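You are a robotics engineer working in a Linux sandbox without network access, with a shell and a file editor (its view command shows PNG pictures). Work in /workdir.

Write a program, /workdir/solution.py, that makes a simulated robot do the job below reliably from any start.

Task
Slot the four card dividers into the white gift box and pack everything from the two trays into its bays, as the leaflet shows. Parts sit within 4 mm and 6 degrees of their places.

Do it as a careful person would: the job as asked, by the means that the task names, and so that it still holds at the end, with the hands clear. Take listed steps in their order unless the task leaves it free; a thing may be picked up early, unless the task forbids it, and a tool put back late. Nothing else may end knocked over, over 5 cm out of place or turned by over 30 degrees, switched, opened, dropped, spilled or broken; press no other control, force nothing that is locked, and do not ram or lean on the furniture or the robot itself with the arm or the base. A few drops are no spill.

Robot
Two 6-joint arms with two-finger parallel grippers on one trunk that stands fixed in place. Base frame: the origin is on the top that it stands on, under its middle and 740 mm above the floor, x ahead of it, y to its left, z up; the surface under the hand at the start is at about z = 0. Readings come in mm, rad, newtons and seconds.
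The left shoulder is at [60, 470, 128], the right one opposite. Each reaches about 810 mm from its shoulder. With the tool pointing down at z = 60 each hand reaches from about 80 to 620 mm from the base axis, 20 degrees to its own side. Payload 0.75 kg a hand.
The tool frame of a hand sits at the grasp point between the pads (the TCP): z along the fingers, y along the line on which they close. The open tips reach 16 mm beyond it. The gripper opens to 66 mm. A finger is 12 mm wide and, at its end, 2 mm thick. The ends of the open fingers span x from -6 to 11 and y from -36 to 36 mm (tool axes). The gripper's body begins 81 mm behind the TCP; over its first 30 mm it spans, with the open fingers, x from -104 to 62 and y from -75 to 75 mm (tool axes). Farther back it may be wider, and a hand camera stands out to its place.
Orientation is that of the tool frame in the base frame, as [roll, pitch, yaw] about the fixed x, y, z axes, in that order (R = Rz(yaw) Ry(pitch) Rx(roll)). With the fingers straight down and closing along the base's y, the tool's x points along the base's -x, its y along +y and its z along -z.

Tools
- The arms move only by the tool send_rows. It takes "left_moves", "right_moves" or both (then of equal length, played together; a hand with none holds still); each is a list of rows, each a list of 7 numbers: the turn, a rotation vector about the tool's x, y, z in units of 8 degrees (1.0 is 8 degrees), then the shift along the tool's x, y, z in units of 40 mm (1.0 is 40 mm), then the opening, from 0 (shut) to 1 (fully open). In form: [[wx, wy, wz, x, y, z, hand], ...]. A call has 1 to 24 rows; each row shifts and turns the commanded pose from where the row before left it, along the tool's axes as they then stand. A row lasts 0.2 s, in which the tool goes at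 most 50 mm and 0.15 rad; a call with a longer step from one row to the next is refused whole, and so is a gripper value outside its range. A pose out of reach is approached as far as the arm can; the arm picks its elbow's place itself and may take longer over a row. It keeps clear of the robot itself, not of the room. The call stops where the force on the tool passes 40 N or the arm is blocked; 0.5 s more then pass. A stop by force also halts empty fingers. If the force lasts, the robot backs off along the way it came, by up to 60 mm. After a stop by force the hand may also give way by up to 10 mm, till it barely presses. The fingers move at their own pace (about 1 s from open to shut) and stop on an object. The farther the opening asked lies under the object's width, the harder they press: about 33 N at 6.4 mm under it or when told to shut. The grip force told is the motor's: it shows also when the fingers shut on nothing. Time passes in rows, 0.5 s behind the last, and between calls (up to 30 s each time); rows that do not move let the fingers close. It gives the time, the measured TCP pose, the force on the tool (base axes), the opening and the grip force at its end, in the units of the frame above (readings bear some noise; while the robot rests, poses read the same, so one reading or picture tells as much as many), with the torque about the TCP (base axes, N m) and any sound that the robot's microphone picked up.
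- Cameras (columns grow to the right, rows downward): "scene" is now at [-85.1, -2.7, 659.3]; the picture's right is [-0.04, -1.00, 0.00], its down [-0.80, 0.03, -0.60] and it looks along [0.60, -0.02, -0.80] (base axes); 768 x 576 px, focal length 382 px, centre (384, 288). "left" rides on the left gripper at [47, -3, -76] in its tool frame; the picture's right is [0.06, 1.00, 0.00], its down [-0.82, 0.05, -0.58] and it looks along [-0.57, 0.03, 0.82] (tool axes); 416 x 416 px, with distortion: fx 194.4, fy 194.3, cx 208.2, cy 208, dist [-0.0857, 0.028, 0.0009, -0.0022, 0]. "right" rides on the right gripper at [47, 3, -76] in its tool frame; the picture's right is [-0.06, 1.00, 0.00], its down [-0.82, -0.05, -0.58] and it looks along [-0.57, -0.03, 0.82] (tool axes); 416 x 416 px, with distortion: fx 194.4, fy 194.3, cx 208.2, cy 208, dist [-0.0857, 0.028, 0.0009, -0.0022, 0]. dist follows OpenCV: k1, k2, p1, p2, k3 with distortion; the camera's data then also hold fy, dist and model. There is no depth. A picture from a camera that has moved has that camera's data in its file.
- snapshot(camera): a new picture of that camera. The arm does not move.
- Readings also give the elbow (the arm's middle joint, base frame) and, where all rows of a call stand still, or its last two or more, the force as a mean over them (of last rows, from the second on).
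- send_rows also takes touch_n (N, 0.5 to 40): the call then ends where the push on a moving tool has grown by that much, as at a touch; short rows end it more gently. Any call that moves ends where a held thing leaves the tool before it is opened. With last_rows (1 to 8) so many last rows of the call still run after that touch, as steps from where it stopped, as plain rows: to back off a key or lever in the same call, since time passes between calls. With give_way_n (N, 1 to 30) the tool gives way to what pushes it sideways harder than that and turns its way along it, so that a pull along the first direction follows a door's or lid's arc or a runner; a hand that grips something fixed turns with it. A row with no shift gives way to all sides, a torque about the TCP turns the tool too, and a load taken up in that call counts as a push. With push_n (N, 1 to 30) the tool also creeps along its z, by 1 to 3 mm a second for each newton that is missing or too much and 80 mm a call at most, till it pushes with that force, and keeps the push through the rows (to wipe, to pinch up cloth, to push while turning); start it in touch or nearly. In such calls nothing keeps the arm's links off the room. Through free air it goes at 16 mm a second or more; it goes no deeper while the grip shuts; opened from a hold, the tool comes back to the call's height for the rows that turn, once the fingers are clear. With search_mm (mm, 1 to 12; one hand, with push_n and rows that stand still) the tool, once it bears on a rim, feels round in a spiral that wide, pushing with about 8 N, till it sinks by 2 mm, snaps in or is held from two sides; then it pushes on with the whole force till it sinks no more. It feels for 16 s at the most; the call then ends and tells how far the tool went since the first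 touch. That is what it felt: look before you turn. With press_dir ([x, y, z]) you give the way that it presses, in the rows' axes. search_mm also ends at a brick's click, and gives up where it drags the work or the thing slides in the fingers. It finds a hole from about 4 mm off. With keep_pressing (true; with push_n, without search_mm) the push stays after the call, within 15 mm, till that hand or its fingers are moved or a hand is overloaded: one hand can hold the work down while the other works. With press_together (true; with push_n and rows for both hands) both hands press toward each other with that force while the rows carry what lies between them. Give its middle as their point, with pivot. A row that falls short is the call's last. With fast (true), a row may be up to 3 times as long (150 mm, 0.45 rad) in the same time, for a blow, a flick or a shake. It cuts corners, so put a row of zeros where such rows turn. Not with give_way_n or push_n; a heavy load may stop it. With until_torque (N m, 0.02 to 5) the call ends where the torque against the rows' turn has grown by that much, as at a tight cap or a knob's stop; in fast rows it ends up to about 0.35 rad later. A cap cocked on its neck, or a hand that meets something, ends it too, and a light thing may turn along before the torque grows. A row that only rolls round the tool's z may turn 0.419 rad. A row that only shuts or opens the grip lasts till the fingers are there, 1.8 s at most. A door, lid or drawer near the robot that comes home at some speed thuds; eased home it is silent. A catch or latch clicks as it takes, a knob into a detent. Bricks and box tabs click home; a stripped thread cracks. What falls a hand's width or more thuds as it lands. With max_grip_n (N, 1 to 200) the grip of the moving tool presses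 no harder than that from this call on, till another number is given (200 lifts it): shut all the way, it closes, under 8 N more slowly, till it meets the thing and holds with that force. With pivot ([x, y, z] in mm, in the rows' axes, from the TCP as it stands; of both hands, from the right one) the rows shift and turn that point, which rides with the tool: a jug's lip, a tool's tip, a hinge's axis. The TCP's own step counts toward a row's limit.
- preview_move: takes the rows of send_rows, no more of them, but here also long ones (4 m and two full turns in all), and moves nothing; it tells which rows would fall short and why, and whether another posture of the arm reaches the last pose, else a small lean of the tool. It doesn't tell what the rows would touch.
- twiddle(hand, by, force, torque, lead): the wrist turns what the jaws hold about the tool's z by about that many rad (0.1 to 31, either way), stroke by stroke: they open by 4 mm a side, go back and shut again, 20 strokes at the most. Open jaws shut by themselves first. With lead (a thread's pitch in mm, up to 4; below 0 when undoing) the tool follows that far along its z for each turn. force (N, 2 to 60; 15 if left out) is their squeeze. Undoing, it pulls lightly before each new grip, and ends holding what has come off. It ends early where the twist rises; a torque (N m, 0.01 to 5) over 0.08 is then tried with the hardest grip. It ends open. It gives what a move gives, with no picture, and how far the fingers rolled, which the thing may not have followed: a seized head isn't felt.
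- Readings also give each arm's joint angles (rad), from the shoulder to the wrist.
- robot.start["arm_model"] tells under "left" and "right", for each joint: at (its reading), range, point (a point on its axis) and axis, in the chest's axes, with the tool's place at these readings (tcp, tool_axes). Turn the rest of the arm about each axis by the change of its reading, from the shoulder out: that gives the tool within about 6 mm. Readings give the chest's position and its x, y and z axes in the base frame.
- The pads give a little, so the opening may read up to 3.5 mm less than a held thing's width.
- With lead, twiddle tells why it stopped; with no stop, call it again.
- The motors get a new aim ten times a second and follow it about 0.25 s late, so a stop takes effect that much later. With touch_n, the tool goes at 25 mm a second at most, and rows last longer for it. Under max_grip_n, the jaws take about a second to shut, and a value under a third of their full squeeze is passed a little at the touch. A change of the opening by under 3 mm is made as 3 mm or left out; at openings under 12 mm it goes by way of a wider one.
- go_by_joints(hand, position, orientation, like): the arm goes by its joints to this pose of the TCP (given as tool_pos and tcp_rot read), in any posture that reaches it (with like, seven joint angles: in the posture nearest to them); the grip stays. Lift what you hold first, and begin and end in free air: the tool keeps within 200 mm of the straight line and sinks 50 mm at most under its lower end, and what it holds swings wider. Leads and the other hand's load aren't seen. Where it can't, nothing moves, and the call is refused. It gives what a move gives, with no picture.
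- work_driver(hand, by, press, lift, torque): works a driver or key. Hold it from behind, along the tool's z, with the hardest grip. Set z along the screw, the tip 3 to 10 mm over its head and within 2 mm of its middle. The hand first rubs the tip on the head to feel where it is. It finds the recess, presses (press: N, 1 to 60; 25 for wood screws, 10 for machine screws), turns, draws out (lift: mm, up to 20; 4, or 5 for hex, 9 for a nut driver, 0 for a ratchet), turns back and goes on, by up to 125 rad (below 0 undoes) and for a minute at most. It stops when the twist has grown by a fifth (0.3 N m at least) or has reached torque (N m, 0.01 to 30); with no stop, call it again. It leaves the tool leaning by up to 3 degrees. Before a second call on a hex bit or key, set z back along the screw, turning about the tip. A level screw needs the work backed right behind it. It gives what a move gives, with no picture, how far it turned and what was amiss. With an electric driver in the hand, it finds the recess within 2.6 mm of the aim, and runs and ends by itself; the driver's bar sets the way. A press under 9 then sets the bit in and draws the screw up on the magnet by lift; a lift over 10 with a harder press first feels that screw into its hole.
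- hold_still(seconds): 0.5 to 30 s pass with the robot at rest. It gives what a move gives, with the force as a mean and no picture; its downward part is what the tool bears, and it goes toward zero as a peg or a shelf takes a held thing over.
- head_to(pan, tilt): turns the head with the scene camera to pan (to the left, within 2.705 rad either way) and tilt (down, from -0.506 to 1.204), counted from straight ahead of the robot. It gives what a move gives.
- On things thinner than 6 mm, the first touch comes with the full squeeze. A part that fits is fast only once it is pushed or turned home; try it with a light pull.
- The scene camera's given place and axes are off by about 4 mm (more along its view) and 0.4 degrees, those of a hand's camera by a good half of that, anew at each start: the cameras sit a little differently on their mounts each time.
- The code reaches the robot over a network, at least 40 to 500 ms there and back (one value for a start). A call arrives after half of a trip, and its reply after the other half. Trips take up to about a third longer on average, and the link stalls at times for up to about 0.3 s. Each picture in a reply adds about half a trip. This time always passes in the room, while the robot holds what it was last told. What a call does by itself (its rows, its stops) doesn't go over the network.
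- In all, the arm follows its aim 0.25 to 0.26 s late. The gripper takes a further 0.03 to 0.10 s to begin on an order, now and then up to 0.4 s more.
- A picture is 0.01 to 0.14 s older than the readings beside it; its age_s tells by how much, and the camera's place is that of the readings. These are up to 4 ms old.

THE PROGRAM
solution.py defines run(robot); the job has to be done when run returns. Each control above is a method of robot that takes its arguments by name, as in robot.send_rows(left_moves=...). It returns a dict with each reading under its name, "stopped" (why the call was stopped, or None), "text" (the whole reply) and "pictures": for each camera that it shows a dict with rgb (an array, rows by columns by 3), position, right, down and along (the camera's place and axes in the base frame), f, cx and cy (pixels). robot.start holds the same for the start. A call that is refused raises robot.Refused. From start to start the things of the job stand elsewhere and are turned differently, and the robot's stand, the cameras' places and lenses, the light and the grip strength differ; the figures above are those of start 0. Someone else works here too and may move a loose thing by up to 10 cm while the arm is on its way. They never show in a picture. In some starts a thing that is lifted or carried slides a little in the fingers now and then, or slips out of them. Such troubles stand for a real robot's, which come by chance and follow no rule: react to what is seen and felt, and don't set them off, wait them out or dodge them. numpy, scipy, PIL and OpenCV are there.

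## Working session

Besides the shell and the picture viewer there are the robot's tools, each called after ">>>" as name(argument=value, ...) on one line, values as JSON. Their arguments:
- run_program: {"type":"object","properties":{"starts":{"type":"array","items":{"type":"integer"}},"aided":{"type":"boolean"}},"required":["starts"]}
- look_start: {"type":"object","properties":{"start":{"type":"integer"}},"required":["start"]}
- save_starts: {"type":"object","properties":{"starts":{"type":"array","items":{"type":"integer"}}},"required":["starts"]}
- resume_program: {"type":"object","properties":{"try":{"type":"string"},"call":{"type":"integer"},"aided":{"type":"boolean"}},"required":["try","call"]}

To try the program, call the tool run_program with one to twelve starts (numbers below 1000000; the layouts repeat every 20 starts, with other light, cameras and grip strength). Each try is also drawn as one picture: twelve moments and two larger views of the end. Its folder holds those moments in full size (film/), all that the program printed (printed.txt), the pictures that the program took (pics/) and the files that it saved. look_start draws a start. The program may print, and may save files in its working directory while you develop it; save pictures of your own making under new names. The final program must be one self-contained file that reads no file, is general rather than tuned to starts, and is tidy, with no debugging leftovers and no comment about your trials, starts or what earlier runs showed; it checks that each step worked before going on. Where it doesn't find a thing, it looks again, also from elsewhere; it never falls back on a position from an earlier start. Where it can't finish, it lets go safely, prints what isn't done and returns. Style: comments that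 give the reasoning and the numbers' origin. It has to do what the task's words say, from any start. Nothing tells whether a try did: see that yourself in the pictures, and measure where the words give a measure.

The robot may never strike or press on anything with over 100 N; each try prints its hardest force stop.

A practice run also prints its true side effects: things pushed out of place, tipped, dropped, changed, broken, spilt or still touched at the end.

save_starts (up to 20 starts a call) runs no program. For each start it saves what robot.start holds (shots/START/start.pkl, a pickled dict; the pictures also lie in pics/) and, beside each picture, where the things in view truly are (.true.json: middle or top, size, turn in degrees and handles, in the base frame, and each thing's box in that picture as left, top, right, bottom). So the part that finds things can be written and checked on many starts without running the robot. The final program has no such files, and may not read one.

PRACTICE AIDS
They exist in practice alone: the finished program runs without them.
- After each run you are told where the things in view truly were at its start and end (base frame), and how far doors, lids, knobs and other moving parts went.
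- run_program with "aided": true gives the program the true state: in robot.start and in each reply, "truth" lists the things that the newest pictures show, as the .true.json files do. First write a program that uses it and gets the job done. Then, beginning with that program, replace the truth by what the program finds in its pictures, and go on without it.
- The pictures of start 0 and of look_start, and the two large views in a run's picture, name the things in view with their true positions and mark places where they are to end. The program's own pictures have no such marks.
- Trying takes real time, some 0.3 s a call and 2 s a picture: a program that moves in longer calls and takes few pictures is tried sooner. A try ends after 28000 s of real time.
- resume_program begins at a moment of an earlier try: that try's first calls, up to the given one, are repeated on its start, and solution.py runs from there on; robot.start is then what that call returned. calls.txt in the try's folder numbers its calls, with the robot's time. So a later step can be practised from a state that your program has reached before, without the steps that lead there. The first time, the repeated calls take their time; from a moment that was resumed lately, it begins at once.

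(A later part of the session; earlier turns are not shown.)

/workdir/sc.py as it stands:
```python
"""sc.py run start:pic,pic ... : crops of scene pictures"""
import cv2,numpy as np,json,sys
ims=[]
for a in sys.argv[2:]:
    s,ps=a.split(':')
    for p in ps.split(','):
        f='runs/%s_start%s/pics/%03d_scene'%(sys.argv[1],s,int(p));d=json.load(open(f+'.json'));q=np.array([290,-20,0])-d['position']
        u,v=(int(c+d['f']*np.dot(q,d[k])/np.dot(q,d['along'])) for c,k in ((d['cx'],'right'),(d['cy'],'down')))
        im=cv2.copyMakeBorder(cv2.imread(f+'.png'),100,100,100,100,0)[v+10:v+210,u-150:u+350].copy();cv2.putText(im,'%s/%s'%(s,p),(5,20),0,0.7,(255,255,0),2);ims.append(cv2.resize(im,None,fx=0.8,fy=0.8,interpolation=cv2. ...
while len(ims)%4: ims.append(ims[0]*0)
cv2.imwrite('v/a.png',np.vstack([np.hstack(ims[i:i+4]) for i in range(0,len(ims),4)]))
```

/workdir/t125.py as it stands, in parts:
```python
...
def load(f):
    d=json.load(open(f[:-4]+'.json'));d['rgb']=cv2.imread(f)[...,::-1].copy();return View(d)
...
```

View /workdir/v/a.png

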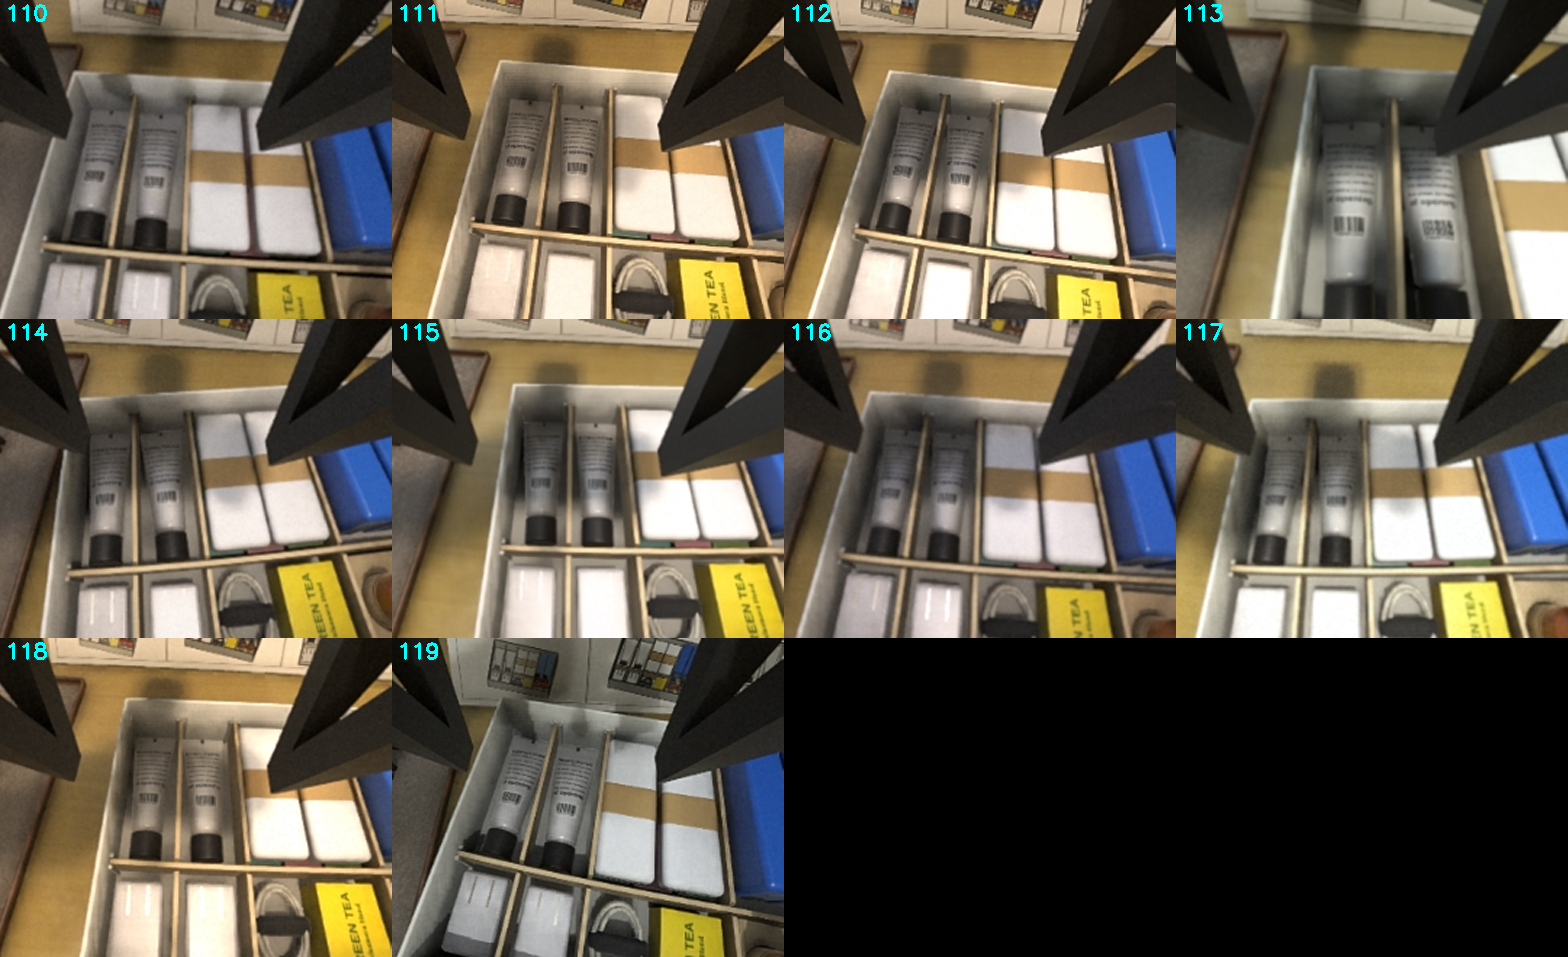

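```bash
cd /workdir; rm -f v/a.png; python3 sc.py 057 110:748,875,882,890 115:934,961,968,976 115:1138,1157,1165,1204 116:472,479,487,527 117:1108,1114,1122,1161 117:1190,1207,1208,1249; cp v/a.png v/b.png; python3 sc.py 057 118:391,411,449,486 118:523,559,596,604 118:1387,1405,1413,1440 119:122,140,158,251 113:699,760,799,837 112:971,1000,1046,1099; cp v/a.png v/c.png
```

```text
(no output)
```

View /workdir/v/b.png

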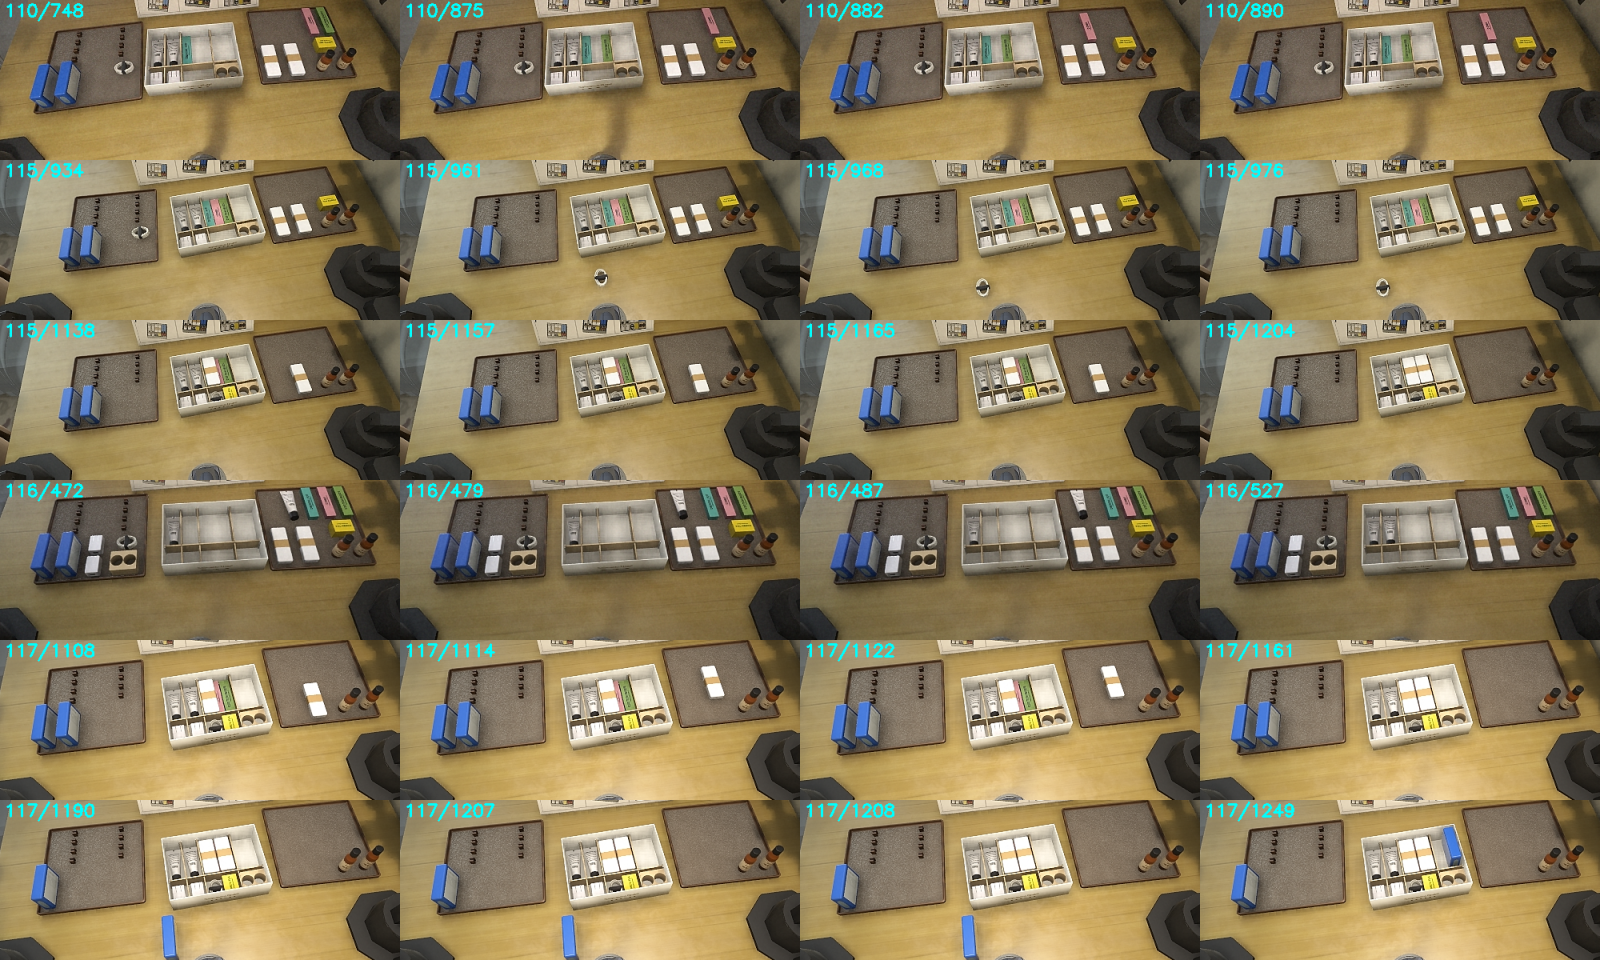

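View /workdir/v/c.png

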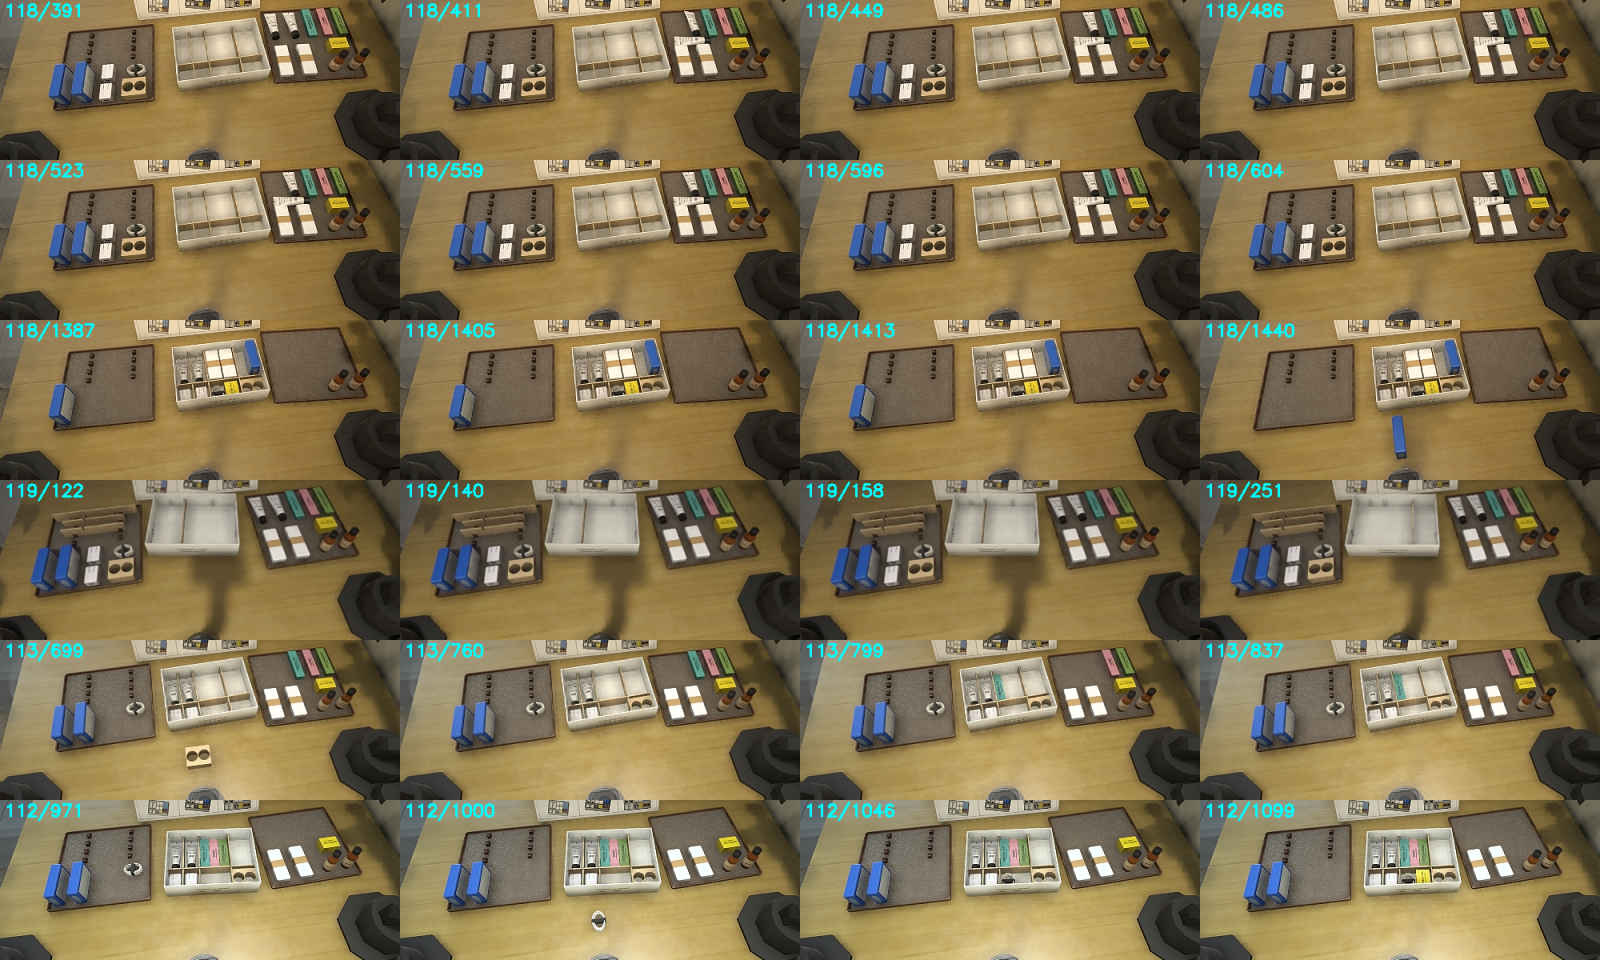

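```bash
cd /workdir; head -5 runs/057_start119/calls.txt | cut -c1-260; for n in 110 111 112 113 114 115 116 117 118 119; do echo "== $n"; grep -n -i -E "thud|leave|left the|slip|blocked|sound|stopped|lost" runs/057_start$n/calls.txt | cut -c1-220 | head -12; done
```

```text
1 0.9 s go_by_joints
2 4.2 s send_rows
3 5.1 s go_by_joints
4 8.9 s send_rows
5 9.1 s snapshot
== 110
== 111
== 112
== 113
== 114
== 115
== 116
== 117
== 118
== 119
```

```bash
cd /workdir; sed -n 45,200p runs/057_start119/calls.txt | cut -c1-150; ls runs/057_start119/pics/*.png | sed 's/.*pics\///' | sort -n | awk -F_ '$1>=45 && $1<=255' | tr '\n' ' '
```

```text
45 87.2 s snapshot
46 88.7 s send_rows
47 90.8 s send_rows
48 92.6 s send_rows
49 96.7 s send_rows
50 101.3 s send_rows
51 101.5 s snapshot
52 101.7 s snapshot
53 105.1 s send_rows
54 106.9 s send_rows
55 108.8 s send_rows
56 110.7 s send_rows
57 112.1 s send_rows
58 113.6 s send_rows
59 113.7 s snapshot
60 114.0 s snapshot
61 117.5 s send_rows
62 119.0 s send_rows
63 120.2 s send_rows
64 120.4 s snapshot
65 120.6 s snapshot
66 127.7 s send_rows
67 132.4 s send_rows
68 132.6 s snapshot
69 132.8 s snapshot
70 136.1 s send_rows
71 137.4 s send_rows
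72 137.5 s snapshot
73 137.7 s snapshot
74 139.9 s send_rows
75 141.8 s send_rows
76 141.9 s snapshot
77 142.1 s snapshot
78 145.3 s send_rows
79 147.2 s send_rows
80 148.7 s send_rows
81 148.8 s snapshot
82 149.1 s snapshot
83 151.2 s send_rows
84 153.1 s send_rows
85 154.9 s send_rows
86 156.4 s send_rows
87 157.8 s send_rows
88 159.3 s send_rows
89 159.4 s snapshot
90 159.7 s snapshot
91 161.7 s send_rows
92 163.9 s send_rows
93 165.8 s send_rows
94 167.4 s send_rows
95 167.6 s snapshot
96 167.8 s snapshot
97 172.4 s send_rows
98 176.9 s send_rows
99 177.1 s snapshot
100 181.8 s send_rows
101 181.9 s snapshot
102 183.5 s send_rows
103 185.4 s send_rows
104 185.6 s snapshot
105 187.6 s send_rows
106 189.4 s send_rows
107 191.3 s send_rows
108 191.4 s snapshot
109 194.7 s send_rows
110 196.0 s send_rows
111 199.7 s send_rows
112 201.2 s send_rows
113 202.8 s send_rows
114 207.3 s send_rows
115 207.5 s snapshot
116 207.9 s snapshot
117 212.6 s send_rows
118 212.8 s snapshot
119 214.4 s send_rows
120 216.2 s send_rows
121 216.4 s snapshot
122 219.5 s send_rows
123 221.3 s send_rows
124 223.2 s send_rows
125 223.4 s snapshot
126 226.6 s send_rows
127 227.8 s send_rows
128 231.6 s send_rows
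129 233.0 s send_rows
130 237.5 s send_rows
131 237.6 s snapshot
132 238.0 s snapshot
133 242.8 s send_rows
134 242.9 s snapshot
135 244.5 s send_rows
136 246.4 s send_rows
137 246.5 s snapshot
138 248.5 s send_rows
139 249.9 s send_rows
140 251.4 s send_rows
141 252.7 s send_rows
142 252.8 s snapshot
143 255.3 s send_rows
144 257.4 s send_rows
145 259.3 s send_rows
146 261.9 s send_rows
147 266.6 s send_rows
148 266.7 s snapshot
149 266.9 s snapshot
150 270.1 s send_rows
151 272.0 s send_rows
152 274.0 s send_rows
153 275.8 s send_rows
154 277.7 s send_rows
155 279.5 s send_rows
156 281.4 s send_rows
157 282.9 s send_rows
158 284.7 s send_rows
159 284.9 s snapshot
160 285.1 s snapshot
161 287.8 s send_rows
162 289.3 s send_rows
163 290.8 s send_rows
164 290.9 s snapshot
165 291.1 s snapshot
166 298.0 s send_rows
167 302.8 s send_rows
168 304.3 s send_rows
169 304.5 s snapshot
170 304.7 s snapshot
171 307.9 s send_rows
172 309.8 s send_rows
173 310.0 s snapshot
174 310.2 s snapshot
175 313.6 s send_rows
176 315.4 s send_rows
177 317.3 s send_rows
178 317.4 s snapshot
179 317.6 s snapshot
180 321.0 s send_rows
181 322.8 s send_rows
182 324.7 s send_rows
183 326.2 s send_rows
184 326.3 s snapshot
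185 326.6 s snapshot
186 329.5 s send_rows
187 330.9 s send_rows
188 332.5 s send_rows
189 332.6 s snapshot
190 332.9 s snapshot
191 336.4 s send_rows
192 337.8 s send_rows
193 339.1 s send_rows
194 339.3 s snapshot
195 339.5 s snapshot
196 342.8 s send_rows
197 344.7 s send_rows
198 344.8 s snapshot
199 345.0 s snapshot
200 348.2 s send_rows
045_scene.png 047_left.png 052_left.png 057_left.png 065_right.png 066_left.png 075_right.png 076_left.png 081_right.png 082_left.png 086_right.png 087_left.png 091_right.png 092_left.png 095_right.png 096_left.png 101_right.png 102_left.png 110_right.png 111_left.png 117_right.png 118_left.png 122_scene.png 124_right.png 127_right.png 132_right.png 140_scene.png 141_scene.png 143_right.png 146_right.png 151_right.png 158_scene.png 159_scene.png 161_right.png 164_right.png 170_right.png 177_left.png 178_right.png 189_left.png 190_right.png 194_left.png 195_right.png 200_left.png 201_right.png 204_left.png 205_right.png 210_left.png 211_right.png 216_left.png 217_right.png 222_left.png 223_right.png 227_left.png 228_right.png 231_left.png 232_right.png 240_left.png 241_right.png 246_left.png 247_right.png 251_scene.png 253_left.png 
```

```bash
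cd /workdir; cat > mont.py <<'E'
import cv2,numpy as np,glob,sys,json
run,start,a,b=sys.argv[1:5];ims=[]
for f in sorted(glob.glob('runs/%s_start%s/pics/*.png'%(run,start)),key=lambda f:int(f.split('/')[-1].split('_')[0])):
    n=int(f.split('/')[-1].split('_')[0])
    if not int(a)<=n<=int(b): continue
    im=cv2.imread(f)
    if 'scene' in f:
        d=json.load(open(f[:-4]+'.json'));q=np.array([320,-10,0])-d['position']
        u,v=(int(c+d['f']*np.dot(q,d[k])/np.dot(q,d['along'])) for c,k in ((d['cx'],'right'),(d['cy'],'down')))
        im=cv2.copyMakeBorder(im,200,200,200,200,0)[v+50:v+350,u+50:u+350]
    im=cv2.resize(im,(310,310),interpolation=cv2.INTER_AREA);cv2.putText(im,f.split('/')[-1][:-4],(5,20),0,0.6,(255,255,0),2);ims.append(im)
while len(ims)%5: ims.append(ims[0]*0)
cv2.imwrite(sys.argv[5],np.vstack([np.hstack(ims[i:i+5]) for i in range(0,len(ims),5)]))
E
rm -f v/a.png v/b.png; python3 mont.py 057 119 101 178 v/a.png; python3 mont.py 057 118 391 455 v/b.png
```

```text
(no output)
```

View /workdir/v/a.png

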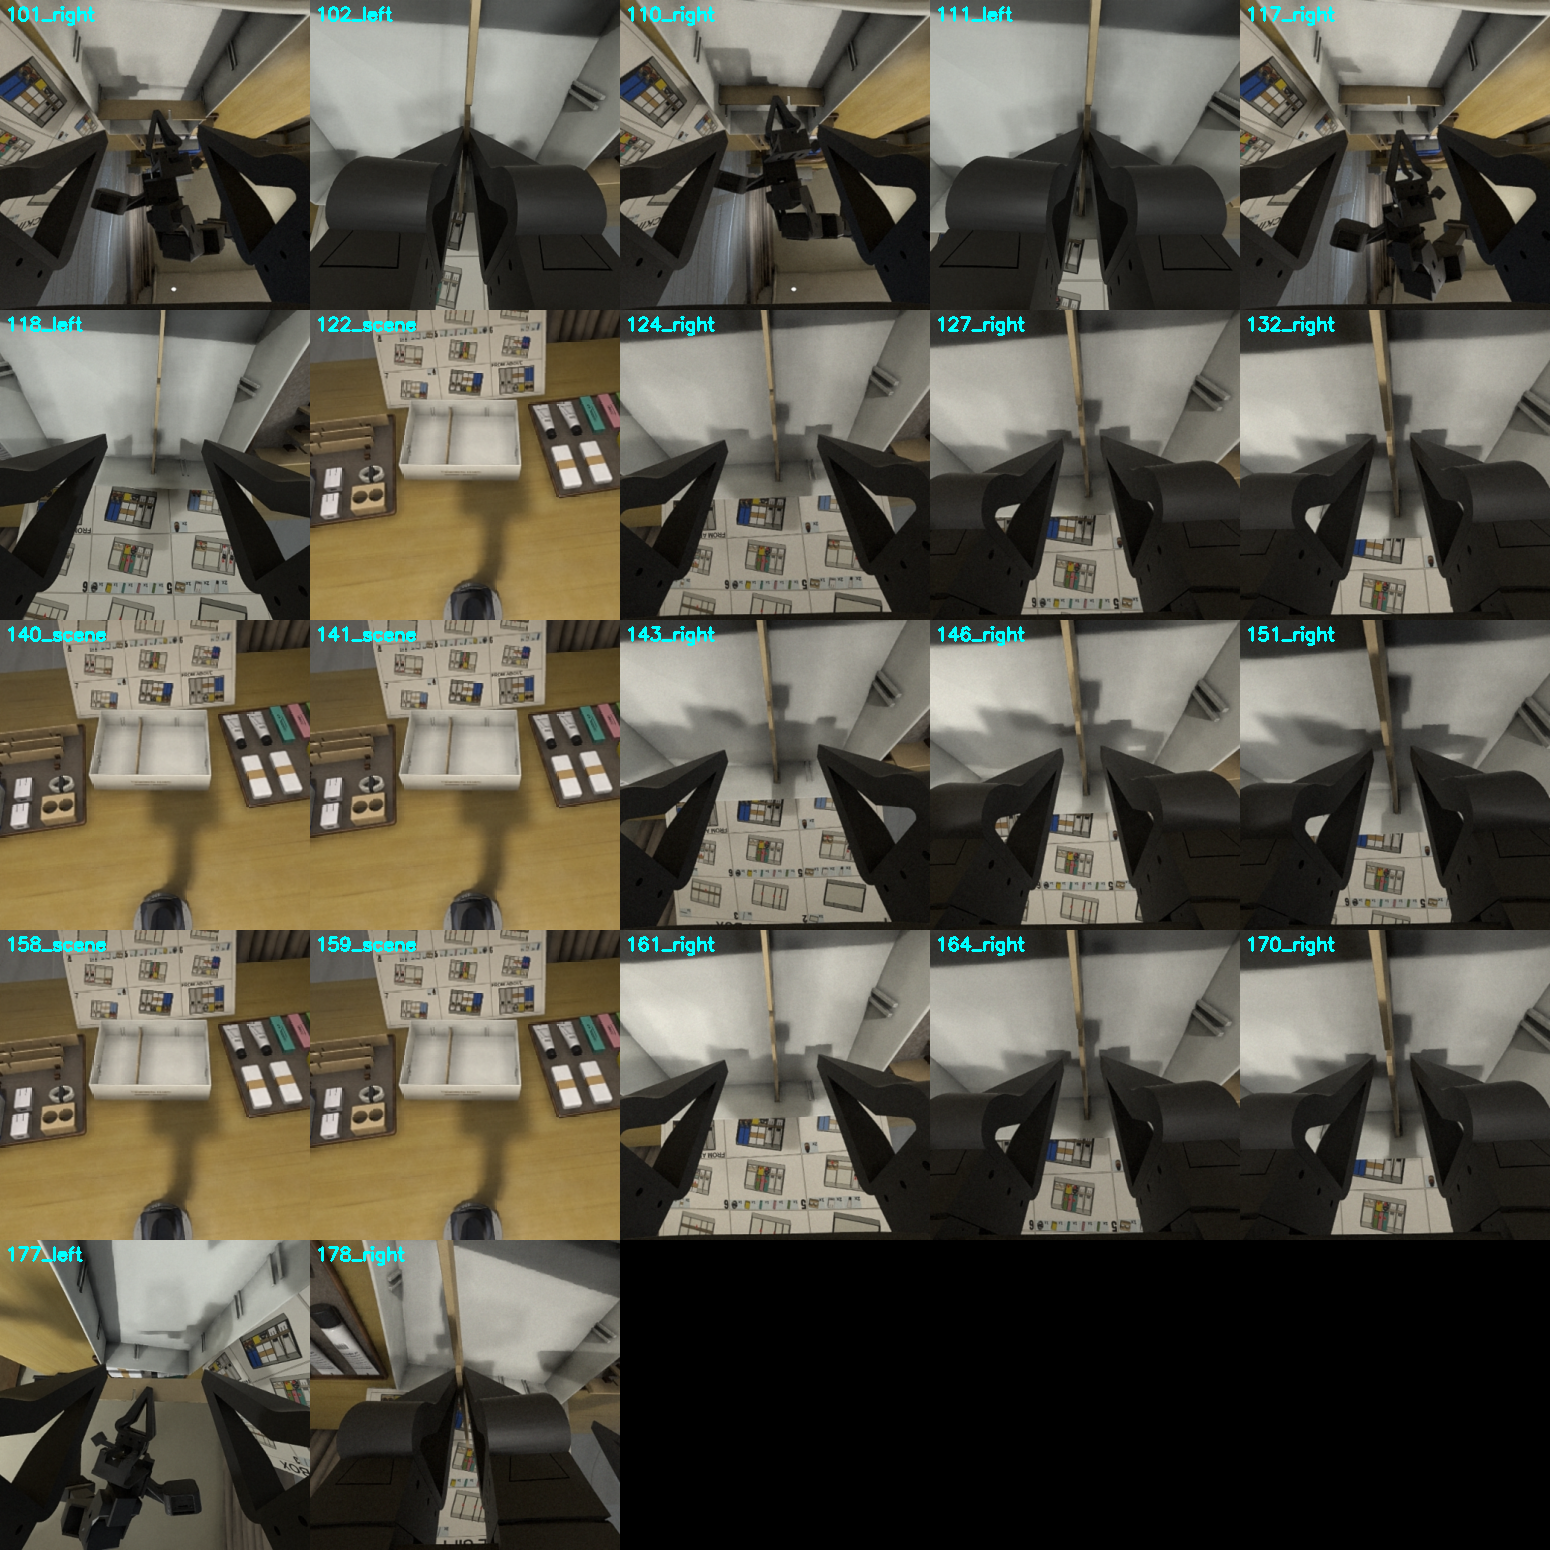

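View /workdir/v/b.png

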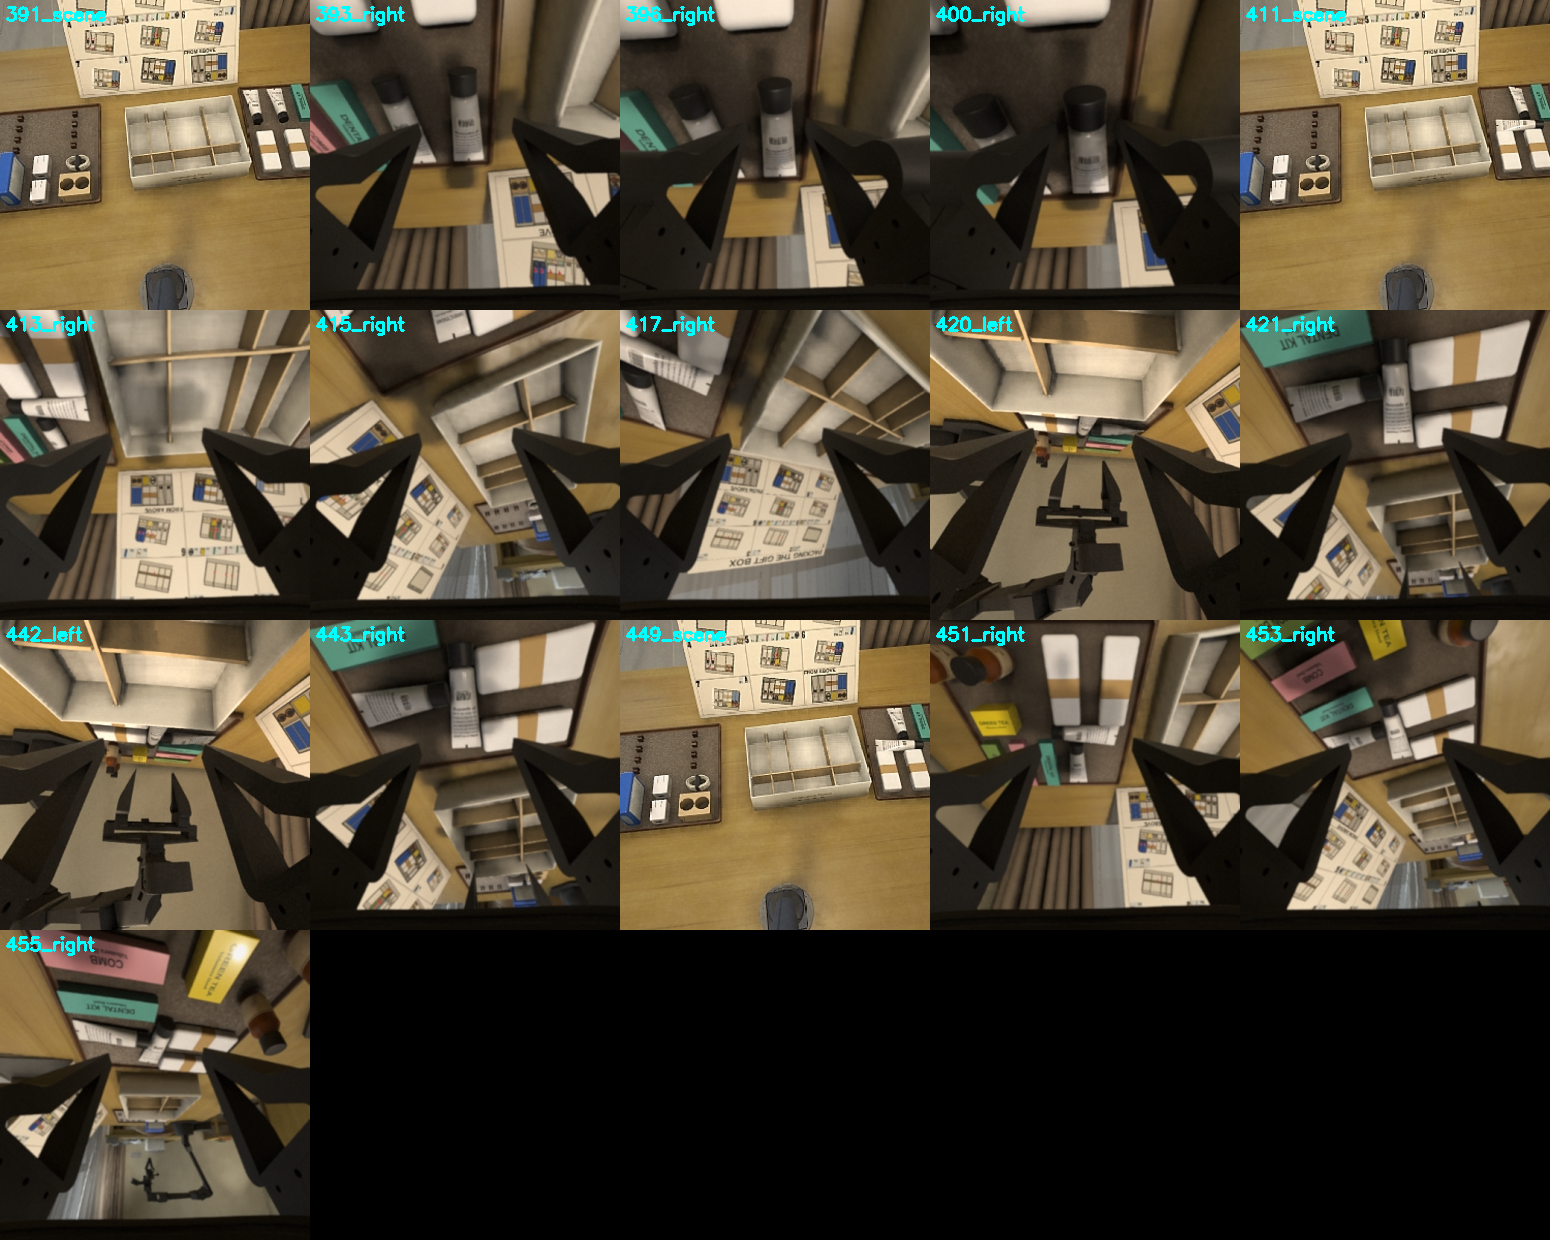

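```bash
cd /workdir; rm -f v/a.png; python3 mont.py 057 115 1138 1157 v/m1.png; python3 mont.py 057 117 1190 1207 v/m2.png; python3 mont.py 057 118 1387 1405 v/m3.png; python3 mont.py 057 118 596 631 v/m4.png; python3 -c "
import cv2,numpy as np
cv2.imwrite('v/a.png',np.vstack([cv2.imread('v/m%d.png'%i) for i in (1,2,3,4)]))"; python3 t106.py; wc -l solution.py; grep -n -E "open\(|imwrite|pickle|truth|np\.load|DEBUG" solution.py; grep -n -E "def (lift|take|pick|grip|holds|held|grasp)[a-z_]*" solution.py
```

```text
2543 solution.py
1945:    def is_open(place):
1287:    def held(self, arm):
1545:def take_stock(rig):
1723:def grips(spots, width, force, yaws=(0, 180), cost=0):
1742:    def grip(x, depth, width, pitch, yaw, roll=0):
2053:def holds(arm, thing):
2073:def take(rig, arm, thing, grip):
```

View /workdir/v/a.png

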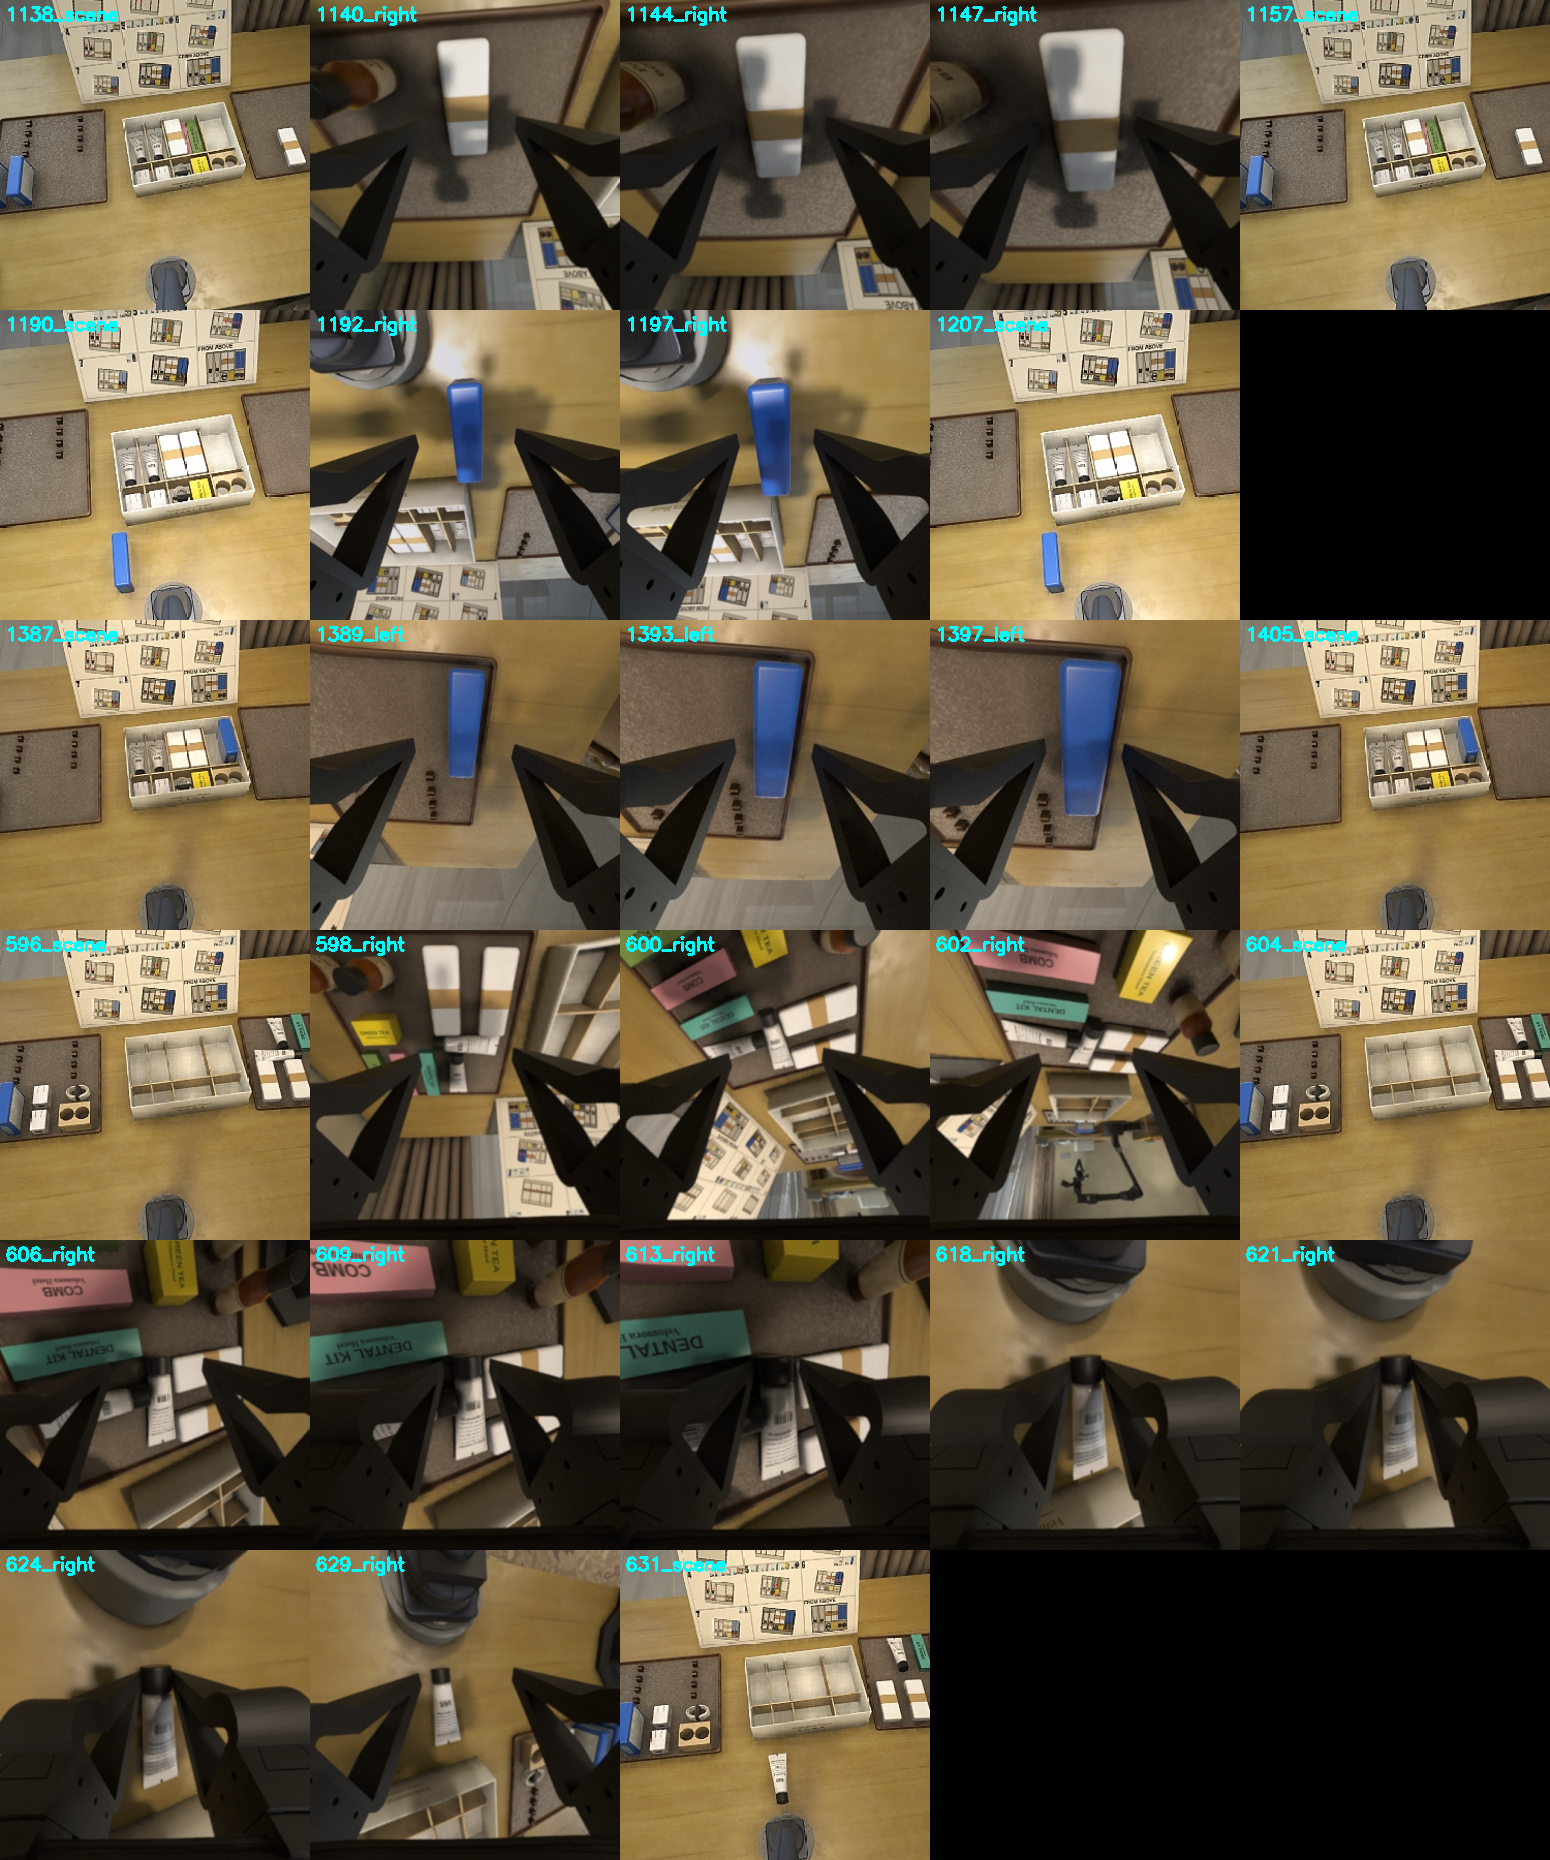

